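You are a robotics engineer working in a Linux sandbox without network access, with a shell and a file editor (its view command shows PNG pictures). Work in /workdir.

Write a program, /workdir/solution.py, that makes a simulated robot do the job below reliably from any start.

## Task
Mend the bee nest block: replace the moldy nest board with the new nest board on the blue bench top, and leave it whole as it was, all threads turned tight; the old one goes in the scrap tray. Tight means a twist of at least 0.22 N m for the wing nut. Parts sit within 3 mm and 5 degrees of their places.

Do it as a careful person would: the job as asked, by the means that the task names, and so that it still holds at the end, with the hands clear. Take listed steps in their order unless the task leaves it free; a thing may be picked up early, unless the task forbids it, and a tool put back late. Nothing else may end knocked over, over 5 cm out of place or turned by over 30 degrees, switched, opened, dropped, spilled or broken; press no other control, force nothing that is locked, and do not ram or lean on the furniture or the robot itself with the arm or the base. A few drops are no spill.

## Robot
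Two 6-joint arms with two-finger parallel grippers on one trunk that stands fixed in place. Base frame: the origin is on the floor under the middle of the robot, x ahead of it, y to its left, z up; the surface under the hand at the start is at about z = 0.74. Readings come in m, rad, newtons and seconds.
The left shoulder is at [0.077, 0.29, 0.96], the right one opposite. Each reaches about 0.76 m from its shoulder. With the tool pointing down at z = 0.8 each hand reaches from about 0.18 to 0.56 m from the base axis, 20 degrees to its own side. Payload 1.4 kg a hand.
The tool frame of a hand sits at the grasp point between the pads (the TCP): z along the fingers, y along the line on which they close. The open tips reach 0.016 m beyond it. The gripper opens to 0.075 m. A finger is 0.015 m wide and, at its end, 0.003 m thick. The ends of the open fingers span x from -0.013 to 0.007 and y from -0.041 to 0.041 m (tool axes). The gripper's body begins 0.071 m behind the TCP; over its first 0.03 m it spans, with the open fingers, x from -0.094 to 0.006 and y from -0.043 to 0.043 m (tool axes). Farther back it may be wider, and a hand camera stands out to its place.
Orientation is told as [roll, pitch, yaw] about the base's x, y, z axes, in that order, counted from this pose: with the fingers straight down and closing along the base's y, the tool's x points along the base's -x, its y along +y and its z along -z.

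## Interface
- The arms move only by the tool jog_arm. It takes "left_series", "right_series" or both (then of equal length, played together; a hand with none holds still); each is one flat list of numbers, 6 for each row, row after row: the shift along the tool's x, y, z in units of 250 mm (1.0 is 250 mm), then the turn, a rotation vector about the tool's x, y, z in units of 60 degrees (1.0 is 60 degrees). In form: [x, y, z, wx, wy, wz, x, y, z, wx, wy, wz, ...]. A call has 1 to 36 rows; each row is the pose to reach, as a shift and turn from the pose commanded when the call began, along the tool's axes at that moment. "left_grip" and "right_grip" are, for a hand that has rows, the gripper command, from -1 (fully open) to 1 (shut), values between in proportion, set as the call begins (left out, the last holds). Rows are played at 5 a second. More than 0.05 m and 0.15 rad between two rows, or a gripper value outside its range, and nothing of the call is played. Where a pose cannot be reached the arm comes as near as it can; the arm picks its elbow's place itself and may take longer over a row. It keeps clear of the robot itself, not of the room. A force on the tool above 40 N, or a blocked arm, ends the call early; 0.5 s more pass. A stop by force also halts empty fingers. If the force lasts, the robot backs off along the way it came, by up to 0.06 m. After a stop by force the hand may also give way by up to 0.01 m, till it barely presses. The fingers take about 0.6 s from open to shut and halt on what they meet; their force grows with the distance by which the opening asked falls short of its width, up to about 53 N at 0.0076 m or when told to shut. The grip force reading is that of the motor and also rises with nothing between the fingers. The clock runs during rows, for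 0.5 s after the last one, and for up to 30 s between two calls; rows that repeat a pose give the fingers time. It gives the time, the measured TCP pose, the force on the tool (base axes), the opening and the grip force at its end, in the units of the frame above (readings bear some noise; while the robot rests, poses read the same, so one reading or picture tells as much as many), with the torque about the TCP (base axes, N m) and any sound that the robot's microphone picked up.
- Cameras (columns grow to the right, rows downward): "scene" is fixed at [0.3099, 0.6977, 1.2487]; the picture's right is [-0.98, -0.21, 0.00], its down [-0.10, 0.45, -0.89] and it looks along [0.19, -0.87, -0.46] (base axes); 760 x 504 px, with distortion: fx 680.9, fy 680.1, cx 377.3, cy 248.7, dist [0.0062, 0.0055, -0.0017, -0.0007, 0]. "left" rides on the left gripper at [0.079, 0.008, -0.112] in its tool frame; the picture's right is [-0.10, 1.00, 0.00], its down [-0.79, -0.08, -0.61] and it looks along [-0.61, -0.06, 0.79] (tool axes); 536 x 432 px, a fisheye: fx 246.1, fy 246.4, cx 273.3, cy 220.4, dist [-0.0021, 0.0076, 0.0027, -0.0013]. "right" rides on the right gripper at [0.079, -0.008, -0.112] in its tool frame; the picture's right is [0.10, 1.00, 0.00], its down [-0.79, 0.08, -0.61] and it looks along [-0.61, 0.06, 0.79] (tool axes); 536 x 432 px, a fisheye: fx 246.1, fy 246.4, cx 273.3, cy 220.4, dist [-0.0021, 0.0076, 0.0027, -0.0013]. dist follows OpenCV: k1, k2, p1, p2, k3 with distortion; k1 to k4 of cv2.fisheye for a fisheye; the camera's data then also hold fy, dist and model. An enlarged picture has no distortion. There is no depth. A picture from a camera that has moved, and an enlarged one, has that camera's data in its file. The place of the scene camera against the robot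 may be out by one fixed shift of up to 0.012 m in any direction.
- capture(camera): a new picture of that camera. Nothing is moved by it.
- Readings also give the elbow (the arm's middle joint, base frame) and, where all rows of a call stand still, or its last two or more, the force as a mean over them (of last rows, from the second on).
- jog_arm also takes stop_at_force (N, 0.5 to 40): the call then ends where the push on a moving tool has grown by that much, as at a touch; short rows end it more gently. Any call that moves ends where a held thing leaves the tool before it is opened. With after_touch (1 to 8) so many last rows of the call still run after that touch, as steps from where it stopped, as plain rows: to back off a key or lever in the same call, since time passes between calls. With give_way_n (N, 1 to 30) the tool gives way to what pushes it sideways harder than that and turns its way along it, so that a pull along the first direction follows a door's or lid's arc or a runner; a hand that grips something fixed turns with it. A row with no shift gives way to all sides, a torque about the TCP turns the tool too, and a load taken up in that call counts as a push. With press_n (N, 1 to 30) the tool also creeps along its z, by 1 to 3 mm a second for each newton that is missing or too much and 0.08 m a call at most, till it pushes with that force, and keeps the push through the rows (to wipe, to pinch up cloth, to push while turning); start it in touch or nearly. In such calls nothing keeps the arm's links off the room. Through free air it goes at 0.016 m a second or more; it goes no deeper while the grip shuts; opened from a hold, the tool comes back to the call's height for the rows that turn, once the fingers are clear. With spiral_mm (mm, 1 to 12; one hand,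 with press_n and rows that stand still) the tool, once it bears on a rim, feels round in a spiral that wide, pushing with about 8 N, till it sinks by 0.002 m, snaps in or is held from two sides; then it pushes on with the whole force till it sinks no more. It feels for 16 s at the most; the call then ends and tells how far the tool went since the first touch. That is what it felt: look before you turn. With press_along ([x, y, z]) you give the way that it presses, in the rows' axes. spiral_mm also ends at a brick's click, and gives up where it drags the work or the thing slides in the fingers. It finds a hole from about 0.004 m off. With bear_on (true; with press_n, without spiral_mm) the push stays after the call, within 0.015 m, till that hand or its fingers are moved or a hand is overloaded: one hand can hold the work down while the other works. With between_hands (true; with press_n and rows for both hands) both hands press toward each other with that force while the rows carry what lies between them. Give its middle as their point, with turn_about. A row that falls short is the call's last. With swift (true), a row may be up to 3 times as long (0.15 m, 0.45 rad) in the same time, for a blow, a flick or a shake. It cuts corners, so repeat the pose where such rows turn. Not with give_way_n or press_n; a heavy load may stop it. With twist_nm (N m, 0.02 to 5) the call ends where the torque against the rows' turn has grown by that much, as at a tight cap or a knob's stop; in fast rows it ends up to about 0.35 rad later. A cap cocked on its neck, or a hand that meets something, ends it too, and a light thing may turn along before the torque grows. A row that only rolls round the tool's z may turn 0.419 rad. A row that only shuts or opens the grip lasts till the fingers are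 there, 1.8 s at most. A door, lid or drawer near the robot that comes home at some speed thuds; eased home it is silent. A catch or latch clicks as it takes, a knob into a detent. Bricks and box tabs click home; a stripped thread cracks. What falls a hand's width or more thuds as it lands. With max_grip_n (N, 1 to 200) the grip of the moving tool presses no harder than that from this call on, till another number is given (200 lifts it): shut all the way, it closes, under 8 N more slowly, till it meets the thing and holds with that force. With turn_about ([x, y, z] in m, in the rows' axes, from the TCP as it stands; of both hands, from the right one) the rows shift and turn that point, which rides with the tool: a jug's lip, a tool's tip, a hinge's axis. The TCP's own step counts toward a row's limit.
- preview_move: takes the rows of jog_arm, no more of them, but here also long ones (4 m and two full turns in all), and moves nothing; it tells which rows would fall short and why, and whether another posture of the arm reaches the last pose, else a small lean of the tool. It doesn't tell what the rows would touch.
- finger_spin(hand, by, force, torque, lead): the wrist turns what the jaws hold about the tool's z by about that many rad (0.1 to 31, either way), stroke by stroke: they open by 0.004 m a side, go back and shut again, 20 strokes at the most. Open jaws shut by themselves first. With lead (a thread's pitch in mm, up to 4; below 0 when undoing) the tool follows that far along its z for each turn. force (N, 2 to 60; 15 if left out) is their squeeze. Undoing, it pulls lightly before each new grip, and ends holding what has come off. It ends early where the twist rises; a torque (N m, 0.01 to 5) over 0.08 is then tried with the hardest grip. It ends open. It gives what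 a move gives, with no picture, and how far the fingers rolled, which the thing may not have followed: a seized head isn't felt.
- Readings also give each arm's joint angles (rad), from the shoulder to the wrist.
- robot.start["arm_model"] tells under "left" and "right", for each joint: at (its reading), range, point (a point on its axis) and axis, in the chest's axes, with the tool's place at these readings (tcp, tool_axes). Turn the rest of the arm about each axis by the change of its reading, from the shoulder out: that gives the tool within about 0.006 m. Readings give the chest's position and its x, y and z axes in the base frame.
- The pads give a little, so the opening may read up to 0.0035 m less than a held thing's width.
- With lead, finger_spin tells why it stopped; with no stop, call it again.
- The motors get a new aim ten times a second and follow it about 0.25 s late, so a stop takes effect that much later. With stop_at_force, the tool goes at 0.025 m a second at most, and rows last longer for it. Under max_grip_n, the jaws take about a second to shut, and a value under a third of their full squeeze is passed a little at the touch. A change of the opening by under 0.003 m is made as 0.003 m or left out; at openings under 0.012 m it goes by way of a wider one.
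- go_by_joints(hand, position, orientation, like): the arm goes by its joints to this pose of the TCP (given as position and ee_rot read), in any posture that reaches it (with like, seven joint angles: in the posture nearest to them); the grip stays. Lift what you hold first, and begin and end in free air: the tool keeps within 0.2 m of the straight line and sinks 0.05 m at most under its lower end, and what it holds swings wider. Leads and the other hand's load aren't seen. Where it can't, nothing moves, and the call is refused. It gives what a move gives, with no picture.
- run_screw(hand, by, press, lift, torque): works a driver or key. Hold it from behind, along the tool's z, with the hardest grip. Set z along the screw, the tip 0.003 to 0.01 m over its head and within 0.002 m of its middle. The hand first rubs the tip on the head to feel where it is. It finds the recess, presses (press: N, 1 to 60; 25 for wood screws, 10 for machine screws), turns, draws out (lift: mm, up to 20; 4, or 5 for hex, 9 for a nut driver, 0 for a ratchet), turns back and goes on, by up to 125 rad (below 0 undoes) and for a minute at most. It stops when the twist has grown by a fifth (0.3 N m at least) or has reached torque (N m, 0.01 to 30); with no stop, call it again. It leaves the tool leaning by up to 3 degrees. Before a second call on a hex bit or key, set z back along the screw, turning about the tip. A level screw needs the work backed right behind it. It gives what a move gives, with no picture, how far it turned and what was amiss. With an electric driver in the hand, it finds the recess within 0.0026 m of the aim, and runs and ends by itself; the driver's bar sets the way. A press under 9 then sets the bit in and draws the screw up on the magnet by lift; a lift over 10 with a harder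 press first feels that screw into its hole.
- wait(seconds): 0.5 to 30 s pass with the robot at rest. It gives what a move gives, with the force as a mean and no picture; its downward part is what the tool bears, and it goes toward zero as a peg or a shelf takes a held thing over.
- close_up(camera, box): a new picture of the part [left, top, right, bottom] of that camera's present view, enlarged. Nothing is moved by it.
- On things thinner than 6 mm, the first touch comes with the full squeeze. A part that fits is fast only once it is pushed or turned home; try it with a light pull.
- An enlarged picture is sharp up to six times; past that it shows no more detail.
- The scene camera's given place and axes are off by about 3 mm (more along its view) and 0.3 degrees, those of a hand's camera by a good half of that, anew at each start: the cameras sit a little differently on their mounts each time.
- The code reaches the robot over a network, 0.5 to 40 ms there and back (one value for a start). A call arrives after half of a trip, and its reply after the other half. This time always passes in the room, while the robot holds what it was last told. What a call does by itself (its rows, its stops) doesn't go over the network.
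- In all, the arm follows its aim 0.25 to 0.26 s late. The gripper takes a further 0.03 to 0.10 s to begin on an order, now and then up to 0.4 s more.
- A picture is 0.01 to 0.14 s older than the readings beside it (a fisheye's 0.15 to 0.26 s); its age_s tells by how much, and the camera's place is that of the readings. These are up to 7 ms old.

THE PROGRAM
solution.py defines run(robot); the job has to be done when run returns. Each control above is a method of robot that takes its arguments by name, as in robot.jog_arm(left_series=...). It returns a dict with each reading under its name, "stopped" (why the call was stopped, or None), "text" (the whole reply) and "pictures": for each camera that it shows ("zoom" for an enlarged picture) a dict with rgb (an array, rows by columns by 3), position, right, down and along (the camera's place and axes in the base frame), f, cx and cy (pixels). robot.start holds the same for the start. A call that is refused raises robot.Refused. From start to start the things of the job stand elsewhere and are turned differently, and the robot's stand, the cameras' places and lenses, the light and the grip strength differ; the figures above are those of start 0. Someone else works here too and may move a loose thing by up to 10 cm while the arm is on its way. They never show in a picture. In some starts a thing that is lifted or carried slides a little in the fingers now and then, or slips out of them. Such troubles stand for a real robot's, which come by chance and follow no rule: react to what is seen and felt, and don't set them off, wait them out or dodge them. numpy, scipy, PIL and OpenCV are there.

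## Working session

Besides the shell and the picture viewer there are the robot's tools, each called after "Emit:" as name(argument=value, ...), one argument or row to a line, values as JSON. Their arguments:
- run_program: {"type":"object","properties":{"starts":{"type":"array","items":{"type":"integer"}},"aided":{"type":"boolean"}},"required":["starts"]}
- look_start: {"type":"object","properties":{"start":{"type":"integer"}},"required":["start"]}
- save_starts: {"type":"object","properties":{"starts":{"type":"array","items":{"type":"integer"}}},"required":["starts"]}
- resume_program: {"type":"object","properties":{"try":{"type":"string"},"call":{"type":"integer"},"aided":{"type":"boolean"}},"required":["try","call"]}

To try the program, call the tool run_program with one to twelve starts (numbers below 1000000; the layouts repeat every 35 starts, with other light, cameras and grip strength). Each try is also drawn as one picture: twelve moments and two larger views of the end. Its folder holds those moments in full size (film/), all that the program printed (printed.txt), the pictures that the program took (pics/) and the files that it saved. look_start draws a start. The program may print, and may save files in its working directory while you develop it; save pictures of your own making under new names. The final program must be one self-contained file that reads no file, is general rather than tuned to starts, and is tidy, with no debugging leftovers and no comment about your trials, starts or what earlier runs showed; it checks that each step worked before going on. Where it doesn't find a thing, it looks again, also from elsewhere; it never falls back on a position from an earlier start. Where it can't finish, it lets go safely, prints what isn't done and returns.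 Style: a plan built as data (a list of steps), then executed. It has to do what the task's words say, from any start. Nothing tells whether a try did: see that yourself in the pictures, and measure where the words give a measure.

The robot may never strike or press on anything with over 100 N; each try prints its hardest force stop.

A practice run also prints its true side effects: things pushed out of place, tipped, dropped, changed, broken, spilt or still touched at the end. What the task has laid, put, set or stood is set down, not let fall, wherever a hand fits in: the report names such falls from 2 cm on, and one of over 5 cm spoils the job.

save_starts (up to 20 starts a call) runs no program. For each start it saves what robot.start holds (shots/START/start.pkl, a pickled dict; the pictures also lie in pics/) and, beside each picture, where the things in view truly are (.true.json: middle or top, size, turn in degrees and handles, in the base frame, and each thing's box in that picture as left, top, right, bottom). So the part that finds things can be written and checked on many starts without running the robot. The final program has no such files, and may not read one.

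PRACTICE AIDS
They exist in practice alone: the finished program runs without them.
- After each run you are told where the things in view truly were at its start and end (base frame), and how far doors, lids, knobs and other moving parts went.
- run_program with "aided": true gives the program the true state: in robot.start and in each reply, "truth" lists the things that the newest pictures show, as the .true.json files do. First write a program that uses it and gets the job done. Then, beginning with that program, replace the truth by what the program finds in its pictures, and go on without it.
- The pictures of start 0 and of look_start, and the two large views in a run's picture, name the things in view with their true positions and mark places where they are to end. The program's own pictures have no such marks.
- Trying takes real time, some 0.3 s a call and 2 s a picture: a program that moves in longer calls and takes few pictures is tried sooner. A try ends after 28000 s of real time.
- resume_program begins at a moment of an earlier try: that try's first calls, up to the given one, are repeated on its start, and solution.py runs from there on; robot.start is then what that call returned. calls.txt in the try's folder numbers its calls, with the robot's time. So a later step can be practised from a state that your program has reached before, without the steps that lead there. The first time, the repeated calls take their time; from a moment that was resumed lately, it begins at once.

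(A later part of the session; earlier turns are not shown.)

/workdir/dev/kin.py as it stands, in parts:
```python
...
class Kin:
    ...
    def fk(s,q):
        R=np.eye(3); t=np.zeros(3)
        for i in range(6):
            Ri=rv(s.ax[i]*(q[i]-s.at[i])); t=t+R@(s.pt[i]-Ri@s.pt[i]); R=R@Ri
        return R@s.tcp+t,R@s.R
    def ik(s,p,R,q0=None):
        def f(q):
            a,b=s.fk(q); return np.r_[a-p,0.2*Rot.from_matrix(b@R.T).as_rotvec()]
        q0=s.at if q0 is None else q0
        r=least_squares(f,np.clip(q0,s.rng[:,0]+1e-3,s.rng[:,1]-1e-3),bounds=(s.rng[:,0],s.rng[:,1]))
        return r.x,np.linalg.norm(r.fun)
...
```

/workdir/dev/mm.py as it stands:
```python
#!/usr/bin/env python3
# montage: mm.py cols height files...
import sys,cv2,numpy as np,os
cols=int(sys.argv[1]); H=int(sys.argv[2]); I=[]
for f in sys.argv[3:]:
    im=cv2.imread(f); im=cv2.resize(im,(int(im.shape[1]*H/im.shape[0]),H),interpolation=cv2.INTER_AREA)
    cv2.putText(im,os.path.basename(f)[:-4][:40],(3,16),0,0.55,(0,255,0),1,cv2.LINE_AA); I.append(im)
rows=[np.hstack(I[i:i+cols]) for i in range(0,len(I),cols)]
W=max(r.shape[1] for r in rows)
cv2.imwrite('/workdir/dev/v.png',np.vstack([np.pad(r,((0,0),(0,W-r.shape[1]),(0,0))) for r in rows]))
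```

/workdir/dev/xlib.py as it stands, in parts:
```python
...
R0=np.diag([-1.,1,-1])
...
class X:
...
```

```bash
cd /workdir; df -h . | tail -1; cat > dev/an1.py <<'E'
import sys,pickle,numpy as np
sys.path.insert(0,'dev'); from kin import *
import cv2
np.set_printoptions(precision=1,suppress=True,linewidth=200)
for n in (1,8,9,34):
    st=pickle.load(open(f'shots/{n}/start.pkl','rb')); K=Kin(st,'left')
    log=pickle.load(open(f'runs/010_start{n}/log.pkl','rb')); qp=None; E=[];D=[];M=[];S=[]
    for tag,r in log:
        if isinstance(tag,tuple):
            q=np.array(r['left_joint angles'])[[0,1,3,4,5,6]]
            p=np.array(r['left_position']); R=Rot.from_euler('xyz',r['left_ee_rot']).as_matrix()@R0
            pf,Rf=K.fk(q)
            qm,_=K.ik(p,R,q); qc,e=K.ik(tag[1],tag[2],q)
            if qp is not None:
                if n==1: print('dcmd',(qc-qcp)*1000,'dq',(qm-qp)*1000,'err',(qc-qm)*1000,'q-qm',(q-qm)*1000,(pf-p)*1000)
                if e<1e-4: E.append(qc-qm); D.append(qm-qp)
            qp=qm;qcp=qc
    E=np.array(E)*1000;D=np.array(D)*1000
    print(n)
    for j in range(6):
        a=E[D[:,j]>3,j]; b=E[D[:,j]<-3,j]
        print('  j',j,'up %.1f±%.1f  down %.1f±%.1f'%(a.mean(),a.std(),b.mean(),b.std()))
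E
python3 dev/an1.py
```

```text
/dev/vda        252G  1.8G   80G   3% /
dcmd [-46.4   4.   -4.9   9.7 -46.8 -33.2] dq [-40.   10.2 -10.3   2.4 -34.9 -23.1] err [-5.6  7.8 -4.8  0.3 -8.1 -4. ] q-qm [-0.1 -1.7  3.5 -2.  -0.2  0.1] [-0.4  0.2 -0.2]
dcmd [ 40.8 -39.5  47.7 -12.4  54.3  44. ] dq [ 27.7 -17.7  40.3  -9.1  37.9  26.8] err [  7.5 -13.9   2.6  -3.    8.3  13.2] q-qm [ 0.3  1.  -0.8  0.2  0.9 -0.6] [ 0.1  0.  -0.2]
dcmd [26.7 18.3 -8.1 -5.6  7.9  1.6] dq [29.9 -0.5  0.2 -3.2  6.6 10. ] err [ 4.4  4.9 -5.8 -5.4  9.5  4.8] q-qm [-0.6 -0.5  1.  -0.7 -0.7  0.4] [ 0.   0.1 -0. ]
dcmd [-14.3  13.5 -24.2  32.  -40.7  24.3] dq [ -5.9   9.3 -21.1  20.6 -21.1  23.7] err [ -4.    9.   -8.9   5.9 -10.1   5.4] q-qm [ 0.2  0.2  1.1 -0.3  1.4 -0.3] [-0.2  0.2 -0.4]
dcmd [ 78.3 -68.5 102.4 -65.7  11.2  55. ] dq [ 69.2 -43.7  82.3 -49.6  -2.1  55.3] err [  5.1 -15.8  11.2 -10.2   3.2   5.1] q-qm [ 1.1  0.8  0.7 -0.7 -0.5 -0.6] [-0.4 -0.4 -0.5]
dcmd [ -66.1  245.4 -383.9  185.6   59.1  -51.6] dq [ -56.7  212.6 -349.3  156.9   58.3  -50.1] err [ -4.2  17.  -23.4  18.5   4.    3.6] q-qm [-0.2 -0.8  3.  -0.6  1.2  1.5] [-0.3  0.5 -0.5]
dcmd [  40.4 -185.   281.4 -172.9  -24.2   -1.3] dq [  32.3 -151.9  249.6 -149.2  -13.4    1.4] err [  4.  -16.1   8.4  -5.1  -6.8   0.8] q-qm [-0.4 -0.9  2.4 -1.4  0.6  0.1] [-0.1  0.4 -0.3]
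dcmd [-32.4  35.3 -44.1  41.7 -18.7 -26.8] dq [-25.4   8.5 -25.8  29.6 -18.8 -22. ] err [-3.1 10.7 -9.9  6.9 -6.7 -4. ] q-qm [-0.1 -0.4  2.2 -2.  -1.6  1.1] [-0.2 -0.2 -0.3]
dcmd [-71.7  -3.    0.9  10.2 -33.3 -71.7] dq [-70.4   0.6   0.4   8.8 -29.4 -66.4] err [ -4.3   7.1  -9.4   8.4 -10.6  -9.3] q-qm [ 1.4  1.  -0.2  0.3  1.8 -0.5] [-0.2 -0.2 -0.4]
dcmd [ 67.9   9.6 -37.4 -16.2  47.9  73.4] dq [ 59.    3.5 -31.2  -7.2  29.9  56.8] err [  4.5  13.2 -15.6  -0.5   7.4   7.3] q-qm [-0.7 -1.5  2.1 -1.5 -0.1 -0.3] [0.  0.3 0.1]
dcmd [ -6.4  -2.9  18.  -18.6 -11.1 -10.7] dq [ -3.2  -1.5   2.6 -12.8  -4.7  -1.1] err [ 1.4 11.8 -0.2 -6.2  1.1 -2.2] q-qm [-0.4  0.   0.4 -0.6  0.7 -1.1] [ 0.1  0.3 -0.1]
dcmd [ -7.1  12.5   0.8  -1.3  -3.6 -10. ] dq [-2.8 14.6 -1.2 -4.5  0.3 -6.7] err [-3.   9.6  1.8 -3.1 -2.9 -5.4] q-qm [ 0.3 -0.6  1.7 -1.2  0.4  0.6] [-0.1 -0.  -0.2]
dcmd [  1.6 -10.2  11.    0.1   9.2 -13.4] dq [  0.8  -1.2   7.8  -1.8   1.9 -13.2] err [-2.1  0.7  5.1 -1.2  4.4 -5.6] q-qm [-0.5 -0.4  0.9 -1.4  0.4 -0.2] [ 0.2  0.2 -0.1]
dcmd [  7.  -11.2   6.6  -9.1   9.   -5.2] dq [ 4.9 -1.1  7.7 -5.1  7.1 -0.3] err [ -0.   -9.4   4.   -5.2   6.3 -10.6] q-qm [-0.4  0.7  0.2 -0.3 -1.7  0.1] [-0.  -0.1 -0.3]
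dcmd [-8.3  9.8 -7.   1.2 -2.2 -3.5] dq [-5.1  1.9 -0.9 -1.1 -0.2 -8.1] err [-3.2 -1.5 -2.2 -2.9  4.3 -6. ] q-qm [-0.3 -1.1  1.1 -2.2 -1.5  0.1] [ 0.2 -0.2  0.2]
dcmd [ -7.5  21.  -30.1  17.   -8.  -29.7] dq [ -7.1   7.3 -21.4   7.   -3.6 -30.1] err [ -3.6  12.2 -10.9   7.1   0.   -5.6] q-qm [-0.2 -0.4  0.4 -0.2  0.1  0.2] [0.  0.1 0. ]
dcmd [  2.6  -6.5  26.  -23.8   6.2  11.1] dq [ 1.1  0.3  2.6 -7.3  3.6  2.9] err [-2.1  5.5 12.5 -9.4  2.6  2.5] q-qm [ 0.7 -0.7  0.8  0.1 -1.5  0.3] [-0.4 -0.4  0.1]
dcmd [ -1.  -10.2   0.1   3.7   6.8 -16.4] dq [-0.3 -0.4  3.9 -0.   3.2 -6.4] err [-2.7 -4.4  8.6 -5.7  6.2 -7.4] q-qm [ 1.  -1.3  1.9  0.2  0.3  1.7] [-0.6 -0.1  0. ]
dcmd [ -4.1  18.7 -21.    1.3   2.3   4.4] dq [-2.8 -0.3 -1.1 -0.6 -0.3 -2.9] err [ -4.   14.6 -11.2  -3.7   8.8  -0.2] q-qm [-0.2 -0.  -0.   0.8  0.6  1.6] [-0.   0.2 -0. ]
dcmd [  3.4  -7.5  18.9 -18.3   9.2   9.7] dq [  1.    2.2   2.  -17.1   7.7   4.4] err [-1.5  4.9  5.6 -4.8 10.4  5.1] q-qm [ 0.8 -2.3  3.  -3.1 -0.   0.2] [-0.2 -0.3  0.1]
dcmd [  2.5  57.  -59.4  27.8  -6.1  -7.3] dq [  1.6  49.1 -39.5  16.4   1.1  -0.7] err [ -0.6  12.8 -14.3   6.5   3.2  -1.5] q-qm [-0.7  1.6 -0.5  1.5 -1.1 -1.1] [-0.2  0.3 -0.5]
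dcmd [ -0.9 -23.3  47.4 -29.4  -2.9   4.4] dq [ -1.1   0.4  24.3 -15.5  -0.9  -1.8] err [ -0.5 -10.8   8.8  -7.4   1.2   4.8] q-qm [ 0.3 -0.7  1.2 -1.  -0.2  0.7] [-0.1 -0.1 -0. ]
dcmd [0. 0. 0. 0. 0. 0.] dq [-0.1 -0.6  0.9 -0.3 -0.  -0.1] err [ -0.4 -10.2   7.9  -7.1   1.2   4.9] q-qm [ 0.4 -0.1  0.3 -0.6 -0.2  0.9] [-0.  -0.2 -0. ]
dcmd [  98.8 -133.9  119.8   49.3  236.   158.5] dq [  93.5 -131.5  119.3   38.   228.4  156.5] err [  4.9 -12.5   8.3   4.3   8.8   6.9] q-qm [-0.1 -1.6  1.  -1.6  0.4  0.4] [ 0.2 -0.   0.3]
dcmd [ -97.3   90.9 -113.1   11.5 -261.6 -622.3] dq [ -86.6   66.2  -95.3    7.2 -241.  -609.3] err [ -5.9  12.1  -9.5   8.6 -11.8  -6.2] q-qm [ 0.5  0.2  0.3  0.2 -1.6  0.6] [-0.3 -0.4 -0.1]
dcmd [  91.9   96.  -151.4   55.5   -0.  -955.3] dq [  80.3   96.7 -154.1   59.5  -11.5 -958.6] err [ 5.6 11.3 -6.9  4.5 -0.3 -3. ] q-qm [ 0.1 -0.5  1.4 -0.3  1.9  0.2] [-0.1  0.3 -0.1]
dcmd [  75.6  -48.    76.8  -28.8   -0.  -709.8] dq [  77.9  -24.7   65.6  -21.8    1.2 -700.1] err [  3.4 -12.    4.3  -2.5  -1.6 -12.6] q-qm [ 1.3  0.1  1.7 -1.6  0.6 -0.7] [-0.2 -0.3 -0.5]
dcmd [  41.9 -122.6  186.9  -64.3   -0.  -743.5] dq [  41.7 -123.4  186.7  -61.2   -1.5 -749.3] err [  3.5 -11.2   4.5  -5.5  -0.1  -6.9] q-qm [-0.5 -0.4  2.  -1.3  0.1 -0.4] [-0.   0.3 -0.4]
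dcmd [-114.8  -22.2    9.6    2.6 -261.6 -113.5] dq [-106.3  -21.1   10.2   -2.5 -253.3 -111.6] err [ -4.9 -12.3   3.9  -0.4  -8.4  -8.8] q-qm [-1.2 -2.3  3.9 -1.8  0.4 -0.9] [-0.1  0.7 -0.1]
dcmd [  -2.7  192.9 -273.2   90.4  261.6 1566.7] dq [  -3.9  166.7 -256.4   81.7  241.5 1547.3] err [ -3.8  13.8 -12.9   8.4  11.8  10.6] q-qm [-0.3  1.   0.3 -0.5 -0.  -0.2] [ 0.1  0.1 -0.4]
dcmd [-492.6 -437.1  644.2 -358.9   86.3  478.2] dq [-492.  -413.7  626.5 -343.5   89.7  480.5] err [-4.3 -9.6  4.7 -7.1  8.5  8.3] q-qm [-0.3  0.7 -0.2 -0.   0.3 -0.7] [ 0.1  0.2 -0.1]
dcmd [   0.   152.9  235.  -387.9    0.     0. ] dq [  -3.9  130.5  233.3 -386.7    0.2   -0.8] err [-0.4 12.8  6.4 -8.4  8.3  9.1] q-qm [-0.3  1.1  0.4  0.6  0.1  0.1] [-0.5  0.2 -0.4]
dcmd [  -0.    72.6   42.  -114.6   -0.    -0. ] dq [   0.5   72.8   42.2 -115.     0.1    0.5] err [-0.9 12.6  6.2 -8.   8.2  8.6] q-qm [-0.8 -0.7  2.2  0.6  0.  -0.4] [-0.9  0.4 -0.2]
1
  j 0 up 4.3±1.8  down -3.5±1.9
  j 1 up 11.9±2.2  down -12.9±2.1
  j 2 up 6.2±2.4  down -11.7±5.0
  j 3 up 7.9±3.8  down -5.7±2.6
  j 4 up 7.6±2.6  down -6.2±4.5
  j 5 up 7.4±2.7  down -5.8±3.5
8
  j 0 up 5.5±2.4  down -5.1±1.9
  j 1 up 15.3±3.9  down -14.8±2.6
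  j 2 up 2.7±4.5  down -15.8±9.5
  j 3 up 6.9±5.5  down -3.6±5.1
  j 4 up 4.5±5.0  down -6.6±2.8
  j 5 up 4.9±2.4  down -5.6±3.0
9
  j 0 up -3.4±4.5  down -7.1±3.9
  j 1 up 54.7±19.1  down 20.0±18.3
  j 2 up -62.7±26.3  down -89.8±36.7
  j 3 up 49.1±19.5  down 33.7±14.0
  j 4 up 13.0±4.5  down -0.3±4.4
  j 5 up 4.2±1.9  down -12.1±4.2
34
  j 0 up -111.5±202.6  down 3.2±21.5
  j 1 up 67.1±109.5  down 43.4±126.4
  j 2 up -76.3±154.7  down -27.8±47.9
  j 3 up 12.6±22.4  down -13.8±85.0
  j 4 up -3.9±30.0  down -21.3±41.5
  j 5 up -385.9±573.5  down -71.1±223.4
```

```bash
cd /workdir; cat > dev/an2.py <<'E'
import sys,pickle,numpy as np
sys.path.insert(0,'dev'); from kin import *
np.set_printoptions(precision=1,suppress=True,linewidth=200)
for n in (9,34):
    log=pickle.load(open(f'runs/010_start{n}/log.pkl','rb'))
    for i,(tag,r) in enumerate(log):
        if isinstance(tag,tuple):
            ex=[l for l in r['text'].split('\n') if not l.startswith(('left_','right_','chest','t:','left joints allow'))]
            if ex: print(n,i,ex,r['stopped'],r['left_joint angles'],[k for k in r if not k.startswith(('left_','right_','chest'))])
E
python3 dev/an2.py; dev/mm.py 4 400 $(ls runs/010_start8/pics/*.png | grep -v 000_ | sed -n '1,2p;13,24p')
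```

```text
9 13 ['left hand out of reach, approached as far as the arm can: row 2 (row 2: joint 4 at its end (1 is at the shoulder); short by 0.008 m and 0.017 rad)'] None [0.442, 0.869, 0.0, 0.773, 1.527, 1.606, 1.51] ['stopped', 'text', 't', 'left hand out of reach, approached as far as the arm can', "left joints allow a turn about the tool's z of", 'truth', 'pictures']
34 42 ['left hand out of reach, approached as far as the arm can: row 6 (row 6: the arm would meet the other arm; short by 0.0 m and 0.105 rad)'] None [0.707, 0.759, 0.0, 0.993, 1.398, 1.573, -0.489] ['stopped', 'text', 't', 'left hand out of reach, approached as far as the arm can', "left joints allow a turn about the tool's z of", 'truth', 'pictures']
34 44 ['left hand out of reach, approached as far as the arm can: row 1 (row 1: the arm would meet the other arm; short by 0.001 m and 0.14 rad)'] None [0.707, 0.759, 0.0, 0.995, 1.398, 1.573, -0.489] ['stopped', 'text', 't', 'left hand out of reach, approached as far as the arm can', "left joints allow a turn about the tool's z of", 'truth', 'pictures']
```

View /workdir/dev/v.png

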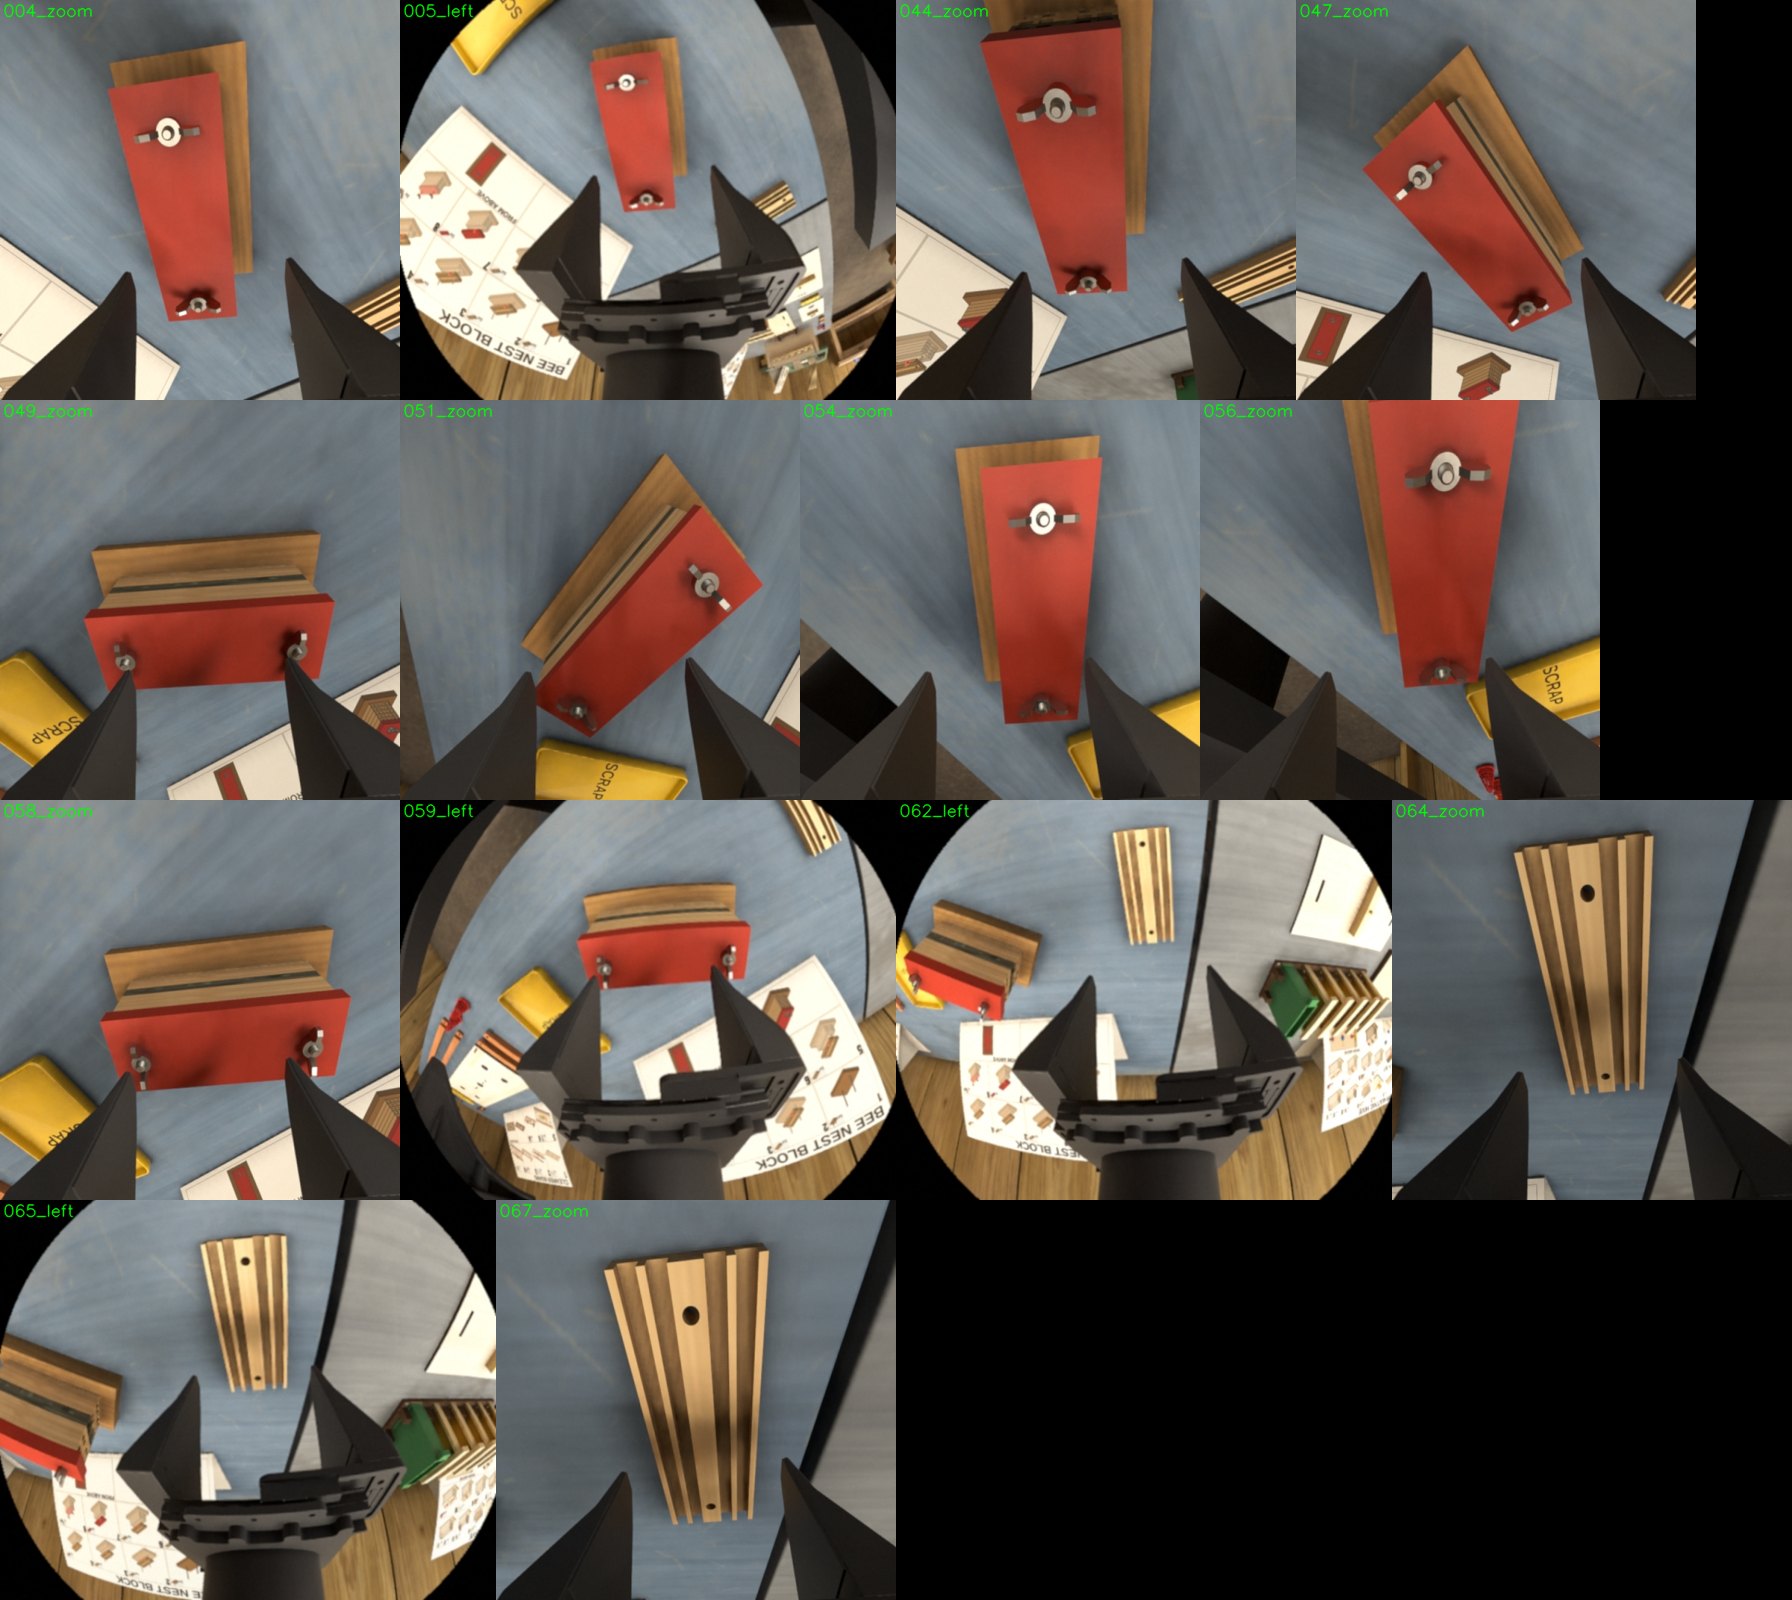

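```bash
cd /workdir; cat > dev/vis0.py <<'E'
import numpy as np, cv2
from scipy.spatial.transform import Rotation as Rot
from scipy.ndimage import map_coordinates
def rv(v): return Rot.from_rotvec(v).as_matrix()
def lg(R): return Rot.from_matrix(R).as_rotvec()
def frame(p=(0,0,0),R=np.eye(3)):
    T=np.eye(4);T[:3,:3]=R;T[:3,3]=p;return T
inv=np.linalg.inv
def ap(T,P): return np.asarray(P)@T[:3,:3].T+T[:3,3]
def campose(p): return frame(p['position'],Rot.from_matrix(np.array([p['right'],p['down'],p['along']]).T).as_matrix())
def proj(p,X):
    x=X[...,:2]/X[...,2:]
    if p.get('model')=='fisheye':
        r=np.hypot(X[...,0],X[...,1]);t=np.arctan2(r,X[...,2]);k=p['dist']
        x=X[...,:2]*(t*(1+k[0]*t**2+k[1]*t**4+k[2]*t**6+k[3]*t**8)/r)[...,None]
    return x*[p['f'],p.get('fy',p['f'])]+[p['cx'],p['cy']]
def box_edges(lo,hi,step=0.004):
    lo=np.array(lo);hi=np.array(hi);P=[];D=[]
    for a in range(3):
        b,c=(a+1)%3,(a+2)%3
        n=max(2,int((hi[a]-lo[a])/step))
        for u in(lo[b],hi[b]):
            for v in(lo[c],hi[c]):
                q=np.zeros((n,3));q[:,a]=lo[a]+(np.arange(n)+.5)/n*(hi[a]-lo[a]);q[:,b]=u;q[:,c]=v
                P.append(q);D.append(np.tile(np.eye(3)[a],(n,1)))
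    return np.vstack(P),np.vstack(D)
def hidden(P,eye,boxes,eps=2e-4):
    d=eye-P;h=np.zeros(len(P),bool)
    for lo,hi in boxes:
        with np.errstate(all='ignore'):
            a=(np.array(lo)+eps-P)/d;b=(np.array(hi)-eps-P)/d
        t0=np.minimum(a,b).max(1);t1=np.maximum(a,b).min(1)
        h|=(t1>np.maximum(t0,0))&(t0<1)
    return h
def fit(p,T,P,D,boxes,ranges=(30,20,12,6,3,2,2),sig=(0.01,0.1)):
    im=cv2.GaussianBlur(p['rgb'].astype(np.float32),(0,0),0.8)
    T=T.copy()
    for R in ranges:
        vis=~hidden(P,inv(T)[:3,3],boxes);X=ap(T,P[vis]);u=proj(p,X);t=proj(p,ap(T,P[vis]+1e-4*D[vis]))-u
        n=t[:,::-1]*[1,-1];n/=np.linalg.norm(n,axis=1)[:,None]
        s=np.arange(-R-1,R+1.1,0.5);q=u[:,None]+s[None,:,None]*n[:,None]
        pr=cv2.remap(im,q[...,0].astype('f'),q[...,1].astype('f'),cv2.INTER_LINEAR,borderMode=cv2.BORDER_REPLICATE)
        g=np.linalg.norm(pr[:,2:]-pr[:,:-2],axis=2);s=s[1:-1]
        k=(g*np.exp(-.5*(s/R)**2))[:,1:-1].argmax(1)+1;i=np.arange(len(k))
        a,b,c=g[i,k-1],g[i,k],g[i,k+1];off=s[k]+np.clip(.25*(a-c)/np.minimum(a-2*b+c,-1e-6),-.5,.5)
        H,W=im.shape[:2];ok=(b>6)&(u[:,0]>2)&(u[:,1]>2)&(u[:,0]<W-3)&(u[:,1]<H-3)&(pr[:,[0,-1]].max(2).min(1)>55)
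        J=[]
        for j in range(6):
            e=np.zeros(6);e[j]=1e-5;J.append(((proj(p,ap(T@frame(e[:3],rv(e[3:])),P[vis]))-u)*n).sum(1)/1e-5)
        J=np.array(J).T;d=np.zeros(6);w=ok*1.
        for it in range(6):
            A=(J.T*w)@J+np.diag([1/sig[0]**2]*3+[1/sig[1]**2]*3);d=np.linalg.solve(A,(J.T*w)@off)
            r=off-J@d;w=ok/(1+(r/(0.15*R))**2)
        T=T@frame(d[:3],rv(d[3:]))
    return T,np.median(abs(r[ok])),(abs(r[ok])<1).mean(),u[ok&(abs(r)<1)]
E
cat > dev/an3.py <<'E'
import sys,pickle
sys.path.insert(0,'dev'); from vis0 import *
np.set_printoptions(precision=1,suppress=True,linewidth=200)
B=[((-.095,-.05,0),(.095,.05,.022)),((-.08,-.029,.097),(.08,.029,.113))]
E=[box_edges(*b) for b in B];P=np.vstack([e[0] for e in E]);D=np.vstack([e[1] for e in E]);B.append(((-.075,-.029,.022),(.075,.029,.097)))
R0=np.diag([-1.,1,-1]); out={}
for n in (1,8,9,34):
    log=pickle.load(open(f'runs/010_start{n}/log.pkl','rb')); print(n); out[n]=[]
    for i,(tag,r) in enumerate(log[:51]):
        if isinstance(tag,tuple): last=r; c=[t for t in r['truth'] if t['name']=='roof board'][0]['centre'] if i==0 else c
        else:
            p=list(r['pictures'].values())[0]; Tb=frame([c[0],c[1],.74],rv([0,0,np.pi/3])); C=campose(p)
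            T,med,fr,u=fit(p,inv(C)@Tb,P,D,B,ranges=(30,20,12,6,3,2,2) if tag=='zoom' else (14,9,6,3,2,2))
            Ct=Tb@inv(T); Ht=frame(last['left_position'],Rot.from_euler('xyz',last['left_ee_rot']).as_matrix()@R0)
            M=inv(Ht)@C; Htrue=Ct@inv(M)
            out[n].append((last['left_joint angles'],Ht,Htrue,fr))
            if n in(1,8) or i>35: print(i,tag,round(p['f']),'med %.2f fr %.2f'%(med,fr),'tcp err',(Htrue-Ht)[:3,3]*1000,'rot err',np.degrees(lg(Htrue[:3,:3]@Ht[:3,:3].T)),'yaw %.0f'%np.degrees(last['left_ee_rot'][2]),'mount',M[:3,3]*1000)
pickle.dump(out,open('dev/err.pkl','wb'))
E
python3 dev/an3.py
```

```text
1
1 zoom 402 med 0.19 fr 1.00 tcp err [-0.2 10.3  0.4] rot err [ 1.4  0.5 -1. ] yaw 60 mount [  79.7    7.  -113. ]
2 cap 246 med 0.15 fr 1.00 tcp err [-0.1  8.  -0.2] rot err [ 1.7  0.5 -0.4] yaw 60 mount [  79.5    6.7 -113.1]
4 zoom 402 med 0.17 fr 0.99 tcp err [-0.3  3.2 -2.4] rot err [1.9 0.5 0.8] yaw 61 mount [  79.7    7.2 -112.8]
6 zoom 402 med 0.15 fr 0.99 tcp err [ 1.2  6.3 -2.3] rot err [1.7 0.6 1. ] yaw 61 mount [  80.1    7.2 -113.1]
8 zoom 402 med 0.17 fr 0.95 tcp err [ 0.8  5.1 -2. ] rot err [1.8 0.5 0.9] yaw 59 mount [  79.3    7.4 -112.9]
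10 zoom 402 med 0.14 fr 0.96 tcp err [ 0.1  3.8 -2.3] rot err [1.8 0.2 0.6] yaw 61 mount [  79.7    7.4 -112.8]
12 zoom 402 med 0.17 fr 0.95 tcp err [ 1.5  5.6 -2.7] rot err [1.9 0.4 1. ] yaw 60 mount [  79.8    7.4 -112.9]
14 zoom 402 med 0.21 fr 0.93 tcp err [-0.3  2.8 -1.8] rot err [1.7 0.3 0.7] yaw 61 mount [  79.6    7.3 -113. ]
16 zoom 402 med 0.28 fr 0.98 tcp err [ 1.6  5.8 -2.4] rot err [1.8 0.6 1. ] yaw 59 mount [  79.6    7.2 -112.9]
18 zoom 402 med 0.23 fr 0.94 tcp err [ 0.2  3.7 -2.3] rot err [1.8 0.3 0.7] yaw 59 mount [  79.7    7.2 -113.1]
20 zoom 402 med 0.17 fr 0.99 tcp err [ 0.2  3.3 -1.8] rot err [1.7 0.4 0.7] yaw 59 mount [  79.6    7.1 -112.6]
22 zoom 402 med 0.16 fr 0.97 tcp err [-0.   5.5 -3.1] rot err [1.8 0.7 1. ] yaw 59 mount [  79.6    7.4 -113.2]
37 zoom 402 med 0.20 fr 0.99 tcp err [ 2.1  4.4 -1.9] rot err [1.5 0.  0.6] yaw 60 mount [  79.6    7.5 -113. ]
39 zoom 402 med 0.31 fr 0.83 tcp err [ 0.8  2.9 -1. ] rot err [2.1 0.8 0.7] yaw 30 mount [  79.1    7.2 -113.1]
41 zoom 402 med 0.24 fr 0.97 tcp err [ 1.3  6.3 -1.1] rot err [1.8 0.4 1.3] yaw -30 mount [  78.1    6.7 -112.8]
43 zoom 402 med 0.49 fr 0.71 tcp err [ 12.6  -6.3 -15.9] rot err [6.9 3.7 1.3] yaw -74 mount [  78.1    7.6 -112.6]
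45 zoom 402 med 0.53 fr 0.69 tcp err [ -7.7 -10.2  -6.8] rot err [ 7.6 -3.2  1.1] yaw -119 mount [  78.2    8.4 -112.7]
47 zoom 402 med 0.38 fr 0.68 tcp err [  7.8   5.7 -14.3] rot err [-2.5  5.2 -1. ] yaw -120 mount [  78.5    8.1 -112.5]
49 zoom 402 med 0.33 fr 0.78 tcp err [ 3.   2.6 -0.5] rot err [2.6 2.  0.6] yaw -31 mount [  78.1    7.  -112.8]
50 cap 246 med 0.47 fr 0.78 tcp err [3.  3.5 0. ] rot err [2.3 1.7 0.6] yaw -31 mount [  78.1    7.  -112.8]
8
1 zoom 402 med 0.12 fr 1.00 tcp err [-0.   3.6  1.5] rot err [-0.3 -1.9 -1.3] yaw 60 mount [  80.     7.9 -113. ]
2 cap 246 med 0.12 fr 1.00 tcp err [-0.2  3.8  1.9] rot err [-0.2 -1.9 -1.3] yaw 60 mount [  80.     7.9 -113. ]
4 zoom 402 med 0.13 fr 0.99 tcp err [ 1.8 -1.  -0.4] rot err [-0.3 -2.   0.7] yaw 61 mount [  79.7    7.8 -112.8]
6 zoom 402 med 0.15 fr 1.00 tcp err [ 3.   0.6 -0.8] rot err [-0.3 -1.8  1. ] yaw 61 mount [  79.7    8.3 -113.1]
8 zoom 402 med 0.13 fr 0.94 tcp err [ 2.6  0.5 -0.8] rot err [-0.3 -1.8  1. ] yaw 60 mount [  79.9    8.  -112.8]
10 zoom 402 med 0.14 fr 0.94 tcp err [ 1.7 -1.2 -0.7] rot err [-0.3 -2.   0.7] yaw 61 mount [  79.8    7.7 -113.2]
12 zoom 402 med 0.11 fr 0.93 tcp err [ 2.7 -0.2 -1.1] rot err [-0.3 -1.8  1. ] yaw 60 mount [  79.8    8.1 -112.7]
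14 zoom 402 med 0.20 fr 0.98 tcp err [ 1.9 -1.9 -0.8] rot err [-0.4 -2.1  0.7] yaw 61 mount [  79.7    8.1 -113.1]
16 zoom 402 med 0.13 fr 0.92 tcp err [ 4.2 -0.3  0.8] rot err [-0.5 -2.1  1. ] yaw 59 mount [  79.8    7.9 -113.1]
18 zoom 402 med 0.21 fr 1.00 tcp err [ 1.6 -1.4 -0.4] rot err [-0.5 -1.9  0.7] yaw 59 mount [  79.8    7.7 -113. ]
20 zoom 402 med 0.21 fr 0.99 tcp err [ 2.8 -1.1 -0.7] rot err [-0.  -2.1  0.7] yaw 59 mount [  79.7    7.6 -112.9]
22 zoom 402 med 0.13 fr 0.96 tcp err [2.6 0.2 0.7] rot err [-0.5 -1.9  1. ] yaw 59 mount [  79.4    8.1 -113.2]
37 zoom 402 med 0.14 fr 0.99 tcp err [ 2.9 -1.3  0.1] rot err [-0.7 -1.9  0.9] yaw 60 mount [  80.     8.1 -113. ]
39 zoom 402 med 0.24 fr 0.81 tcp err [ 2.  -2.2  0.1] rot err [-0.1 -1.4  1. ] yaw 30 mount [  79.7    7.5 -112.6]
41 zoom 402 med 0.17 fr 0.99 tcp err [ 2.3 -4.2 -1.9] rot err [-0.6 -1.8  1.1] yaw -29 mount [  79.6    6.8 -112.8]
43 zoom 402 med 0.24 fr 0.67 tcp err [ 0.  -5.4 -1.5] rot err [-0.1 -1.2  1.1] yaw -74 mount [  78.6    7.1 -112.7]
45 zoom 402 med 0.15 fr 0.98 tcp err [-2.8 -3.8 -1.3] rot err [-0.5 -1.6  1.1] yaw -119 mount [  78.3    7.4 -112.8]
47 zoom 402 med 0.12 fr 1.00 tcp err [-3.3 -4.4 -0.5] rot err [-0.3 -1.5  0.7] yaw -120 mount [  78.4    7.6 -112.8]
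49 zoom 402 med 0.18 fr 0.99 tcp err [ 0.4 -6.3 -1.8] rot err [-0.6 -1.7  0.7] yaw -31 mount [  79.     6.7 -112.9]
50 cap 246 med 0.13 fr 0.98 tcp err [ 0.7 -6.  -1.4] rot err [-0.7 -1.8  0.7] yaw -31 mount [  79.     6.7 -112.9]
9
37 zoom 402 med 0.17 fr 0.87 tcp err [-3.3  0.5  2.3] rot err [-0.   0.5  0.8] yaw 60 mount [  78.5    7.8 -112.4]
39 zoom 402 med 0.17 fr 0.96 tcp err [-3.5  1.2  2.9] rot err [0.  0.5 1.1] yaw 30 mount [  78.7    8.1 -112.9]
41 zoom 402 med 0.20 fr 0.99 tcp err [-0.5  5.3  3.7] rot err [-0.1  0.6  1.1] yaw -29 mount [  79.1    8.3 -112.8]
43 zoom 402 med 0.15 fr 0.98 tcp err [1.3 5.1 3. ] rot err [0.1 0.8 1.1] yaw -74 mount [  79.9    7.7 -112.7]
45 zoom 402 med 0.12 fr 1.00 tcp err [2.4 4.  2.2] rot err [0.3 0.9 1.2] yaw -119 mount [  79.4    7.5 -112.7]
47 zoom 402 med 0.17 fr 0.91 tcp err [ 0.7 -0.1  1.1] rot err [1.1 0.6 0.7] yaw -120 mount [  79.3    7.2 -113.1]
49 zoom 402 med 0.17 fr 0.99 tcp err [-1.8  3.   3.7] rot err [-0.1  0.7  0.7] yaw -31 mount [  79.2    8.2 -112.7]
50 cap 246 med 0.18 fr 0.99 tcp err [-1.6  3.2  4.1] rot err [-0.1  0.6  0.7] yaw -31 mount [  79.2    8.2 -112.7]
34
37 zoom 402 med 0.12 fr 0.98 tcp err [ 0.6 -4.8 -4. ] rot err [ 1.  -1.7 -2.2] yaw 60 mount [  78.4    7.9 -112.9]
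39 zoom 402 med 0.11 fr 0.96 tcp err [-1.1 -4.5 -4.2] rot err [ 1.2 -2.1 -2.4] yaw 30 mount [  78.7    7.9 -112.6]
41 zoom 402 med 0.12 fr 0.99 tcp err [ 0.6 -3.3 -4.8] rot err [ 1.3 -2.1 -2. ] yaw -30 mount [  79.     8.3 -112.6]
43 zoom 402 med 0.10 fr 0.95 tcp err [ 0.6 -4.  -4.5] rot err [ 1.2 -2.3 -1.8] yaw -69 mount [  79.3    7.9 -113.1]
45 zoom 402 med 0.14 fr 0.91 tcp err [  8.5  -7.3 -11.2] rot err [ 2.8  0.5 -2.1] yaw -69 mount [  79.3    8.  -113.1]
47 zoom 402 med 0.09 fr 0.99 tcp err [-0.5 -5.5 -3.1] rot err [ 1.5 -2.7 -2.1] yaw -69 mount [  79.1    8.1 -113.1]
49 zoom 402 med 0.11 fr 0.99 tcp err [-1.4 -5.1 -4.6] rot err [ 1.1 -2.1 -2.6] yaw 20 mount [  78.8    8.6 -112.6]
50 cap 246 med 0.26 fr 0.82 tcp err [-0.3 -5.2 -3.3] rot err [ 1.6 -1.3 -2.6] yaw 20 mount [  78.8    8.6 -112.6]
```

```bash
cd /workdir; cat > dev/an4.py <<'E'
import sys,pickle
sys.path.insert(0,'dev'); from vis0 import *
from kin import Kin,least_squares
np.set_printoptions(precision=1,suppress=True,linewidth=200)
B=[((-.095,-.05,0),(.095,.05,.022)),((-.08,-.029,.097),(.08,.029,.113))]
E=[box_edges(*b) for b in B];P=np.vstack([e[0] for e in E]);D=np.vstack([e[1] for e in E]);B.append(((-.075,-.029,.022),(.075,.029,.097)))
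R0=np.diag([-1.,1,-1])
for n in (1,8,9,34):
    st=pickle.load(open(f'shots/{n}/start.pkl','rb')); K=Kin(st,'left')
    log=pickle.load(open(f'runs/010_start{n}/log.pkl','rb')); data=[]; corr=np.eye(4)
    Ms=[]
    qp=K.at.copy(); play=np.zeros(6); Rerr=np.eye(3); terr=np.zeros(3)
    for i,(tag,r) in enumerate(log[:51]):
        if isinstance(tag,tuple):
            last=r; c=[t for t in r['truth'] if t['name']=='roof board'][0]['centre'] if i==0 else c
            Ht=frame(last['left_position'],Rot.from_euler('xyz',last['left_ee_rot']).as_matrix()@R0)
            q,_=K.ik(Ht[:3,3],Ht[:3,:3],np.array(r['left_joint angles'])[[0,1,3,4,5,6]])
            play=np.clip(play+(q-qp)/np.array([.003,.003,.003,.005,.005,.015]),-1,1); qp=q
        elif tag=='zoom':
            p=list(r['pictures'].values())[0]; Tb=frame([c[0],c[1],.74],rv([0,0,np.pi/3])); C=campose(p)
            M=inv(Ht)@C; Ms.append(M); best=None
            for k in range(6):
                rng=np.random.default_rng(k)
                G=frame(Ht[:3,3]+terr+(k>0)*rng.normal(0,.003,3),Rerr@Ht[:3,:3])@M
                T,med,fr,u=fit(p,inv(G)@Tb,P,D,B,ranges=(30,20,12,6,3,2,2) if not data else (14,10,6,3,2,2),sig=(0.01,0.1) if not data else (0.005,0.002))
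                T,med,fr,u=fit(p,T,P,D,B,ranges=(3,2,2))
                if best is None or len(u)>best[0]: best=(len(u),T,fr)
            _,T,fr=best
            Ct=Tb@inv(T); H=Ct@inv(M); Rerr=H[:3,:3]@Ht[:3,:3].T; terr=H[:3,3]-Ht[:3,3]
            if fr>0.9: data.append((q,play.copy(),Ct))
    M=frame([.079,.008,-.112],Rot.from_matrix([m[:3,:3] for m in Ms]).mean().as_matrix())
    def res(x):
        o=[]
        for q,pl,Ct in data:
            H=frame(*K.fk(q+x[:6]-pl*x[6:12])); Tt=Ct@inv(M@frame(x[12:15]))
            o+=[(Tt[:3,3]-H[:3,3])/.0005,lg(Tt[:3,:3]@H[:3,:3].T)/.002]
        return np.r_[np.concatenate(o),x[:6]/.03,x[6:12]/.02,x[12:15]/.002]
    s=least_squares(res,np.zeros(15),loss='soft_l1'); r=s.fun[:-15].reshape(-1,6)
    print(n,len(data),'off mrad',s.x[:6]*1e3,'play',s.x[6:12]*1e3,'mount',s.x[12:]*1e3,'rms mm',r[:,:3].std(0)*.5,'mrad',r[:,3:].std(0)*2)
    if n==8: print(r*[.5,.5,.5,2,2,2])
print(M.round(4).tolist())
E
python3 dev/an4.py
```

```text
1 16 off mrad [ -0.6  17.2 -10.4  13.4  22.9  14.5] play [3.3 1.7 1.6 2.2 1.4 1.9] mount [ 0.4  1.6 -2.8] rms mm [0.4 1.1 0.8] mrad [2.3 1.7 8.1]
8 16 off mrad [ 11.6 -28.9  40.8 -42.2  12.7  26. ] play [2.1 1.3 0.7 0.1 0.9 0.6] mount [-0.6  1.8  2. ] rms mm [0.9 1.  1. ] mrad [1.6 2.2 9.4]
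[[ -2.9   3.3   1.9   0.9  -0.5 -38.6]
 [  0.2   0.1  -0.   -0.3   0.1   0.4]
 [  0.2   0.5   0.3  -0.9  -0.    0.4]
 [  0.    0.3   0.2   0.4  -1.8   1.6]
 [  0.2  -0.5   0.5   0.   -2.3  -0. ]
 [ -0.   -0.5  -0.1   1.9   1.2   0.9]
 [ -0.7   0.5  -1.4  -0.5  -3.2  -0.1]
 [  1.1  -0.4   1.3  -1.   -3.6  -0.4]
 [  0.1  -0.2   0.5  -0.9  -0.3   0.1]
 [  1.1   0.3  -0.1   4.   -3.6  -0.9]
 [ -0.1   0.8   0.4  -0.3  -1.1   0.2]
 [ -0.5  -1.4  -0.2   1.2   2.7  -0. ]
 [ -0.5   0.5  -2.   -1.3   0.9   1. ]
 [ -0.8  -0.5  -1.3   3.8   4.    0.8]
 [  0.4  -0.1  -0.3  -1.    1.1  -1.4]
 [ -0.7  -0.2  -1.9  -0.2   1.7  -0.1]]
9 8 off mrad [  -0.3  248.  -268.3  161.8   -1.9   13.8] play [ 9.9 22.2 31.9  8.6  4.3  9.2] mount [ -8.   22.  -24.9] rms mm [5.6 2.4 5.6] mrad [ 8.7 14.7 19.3]
34 17 off mrad [ 21.8 -10.3  19.9 -29.3  35.3 -19. ] play [2.6 2.2 1.7 0.9 1.7 1.3] mount [-1.2 -0.9  1.3] rms mm [0.9 0.9 0.8] mrad [3.4 2.6 8.1]
[[-0.0971, -0.7873, -0.6089, 0.079], [0.9953, -0.0764, -0.0598, 0.008], [0.0006, -0.6118, 0.791, -0.112], [0.0, 0.0, 0.0, 1.0]]
```

```bash
cd /workdir; cat > dev/an5.py <<'E'
import sys,pickle
sys.path.insert(0,'dev'); from vis0 import *
np.set_printoptions(precision=2,suppress=True,linewidth=200)
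# rectify the new board's top, and the fingers' inner planes
R0=np.diag([-1.,1,-1]); outs=[]
log=pickle.load(open('runs/010_start8/log.pkl','rb'))
p=log[-1][1]['pictures']['zoom']; last=log[-2][1]
b=[t for t in last['truth'] if t['name']=='nest board' and t['centre'][2]<.75][0]
Tb=frame(b['centre'][:2]+[.74],rv([0,0,np.radians(b['yaw']+90)])); C=campose(p)
P,D=box_edges((-.075,-.029,0),(.075,.029,.015),.002); k=(P[:,2]>.0149)&((abs(P[:,1])>.0289)|(abs(P[:,1])<.006)); P=P[k];D=D[k]
im=p['rgb'].copy(); 
# hand-picked corners to start
T=inv(C)@Tb
cs=np.array([[.075,.029,.015],[.075,-.029,.015],[-.075,-.029,.015],[-.075,.029,.015]]); u=proj(p,ap(T,cs)); print(u)
pts=np.array([[604.5-496,1269-1200],[768.5-496,1249.5-1200],[754-496,1518-1200],[671-496,1524-1200]])*536/400
pts=pts[[np.argmin(np.linalg.norm(pts-a,axis=1)) for a in u]]
Kc=np.array([[p['f'],0,p['cx']],[0,p['f'],p['cy']],[0,0,1]])
ok,r,t=cv2.solvePnP(cs,pts,Kc,None,lg(T[:3,:3]).copy(),T[:3,3].copy(),True); T=frame(t.ravel(),rv(r.ravel()))
T,med,fr,u=fit(p,T,P,D,[],ranges=(3,2,2)); print(med,fr)
if inv(T)[0,3]<0: T=T@frame(R=rv([0,0,np.pi]))
X,Y=np.meshgrid(np.arange(-.08,.08,.0001),np.arange(-.035,.035,.0001)); u=proj(p,ap(T,np.dstack([X,Y,X*0+.015])))
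r=cv2.remap(p['rgb'],u[...,0].astype('f'),u[...,1].astype('f'),cv2.INTER_CUBIC)
pr=r[:,1100:1300].mean((1,2)); g=np.gradient(pr)
from scipy.signal import find_peaks
k=find_peaks(abs(g),height=1)[0]; print('edges',Y[k,0]*1e3,g[k]); print('eye',inv(T)[:3,3])
for sl in (slice(1300,1460),slice(140,300)):
    a=r[300:400,sl].mean(2); m=a<(np.percentile(a,70)+np.percentile(a,5))/2; print('hole',X[300:400,sl][m].mean()*1e3,Y[300:400,sl][m].mean()*1e3,2*np.sqrt(m.sum()/np.pi)*.1)
outs.append(r)
# fingers
H=frame(last['left_position'],Rot.from_euler('xyz',last['left_ee_rot']).as_matrix()@R0); Tc=inv(C)@H
X,Z=np.meshgrid(np.arange(-.05,.03,.0001),np.arange(-.03,.03,.0001)); f=[]
for sg in(-1,1):
    u=proj(p,ap(Tc,np.dstack([X,X*0+sg*.0375,Z]))); r=cv2.remap((255*(p['rgb']/255)**.5).astype('u1'),u[...,0].astype('f'),u[...,1].astype('f'),cv2.INTER_CUBIC)
    r[::100]=255;r[:,::100]=255; f.append(r)
outs.append(np.hstack(f))
cv2.imwrite('dev/v.png',np.vstack(outs)[...,::-1])
E
python3 dev/an5.py
```

```text
[[142.43 110.23]
 [357.04  83.28]
 [342.34 437.44]
 [236.2  445.7 ]]
0.04190231491766919 1.0
edges [-29.7 -29.  -28.3 -26.3 -25.5 -24.7 -22.7 -22.5 -18.6 -18.3 -17.7 -16.9 -15.  -14.3 -13.6  -7.1  -6.4   6.7  14.5  15.3  17.9  18.6  23.9  25.6  29.   29.7] [ -1.46  16.85  -1.18   1.27 -19.43   1.68   1.14   1.14  -1.11  -1.5   16.25  -1.06   1.02 -19.1    3.14  -1.26  15.3  -14.9   17.28  -1.06 -14.7    1.07  -1.88  17.13 -18.02   1.45]
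eye [ 0.1  -0.    0.15]
hole 57.97983587339199 0.1370457209857628 6.59112534142416
hole -57.53862674910447 0.10478359908984057 6.255129991431957
```

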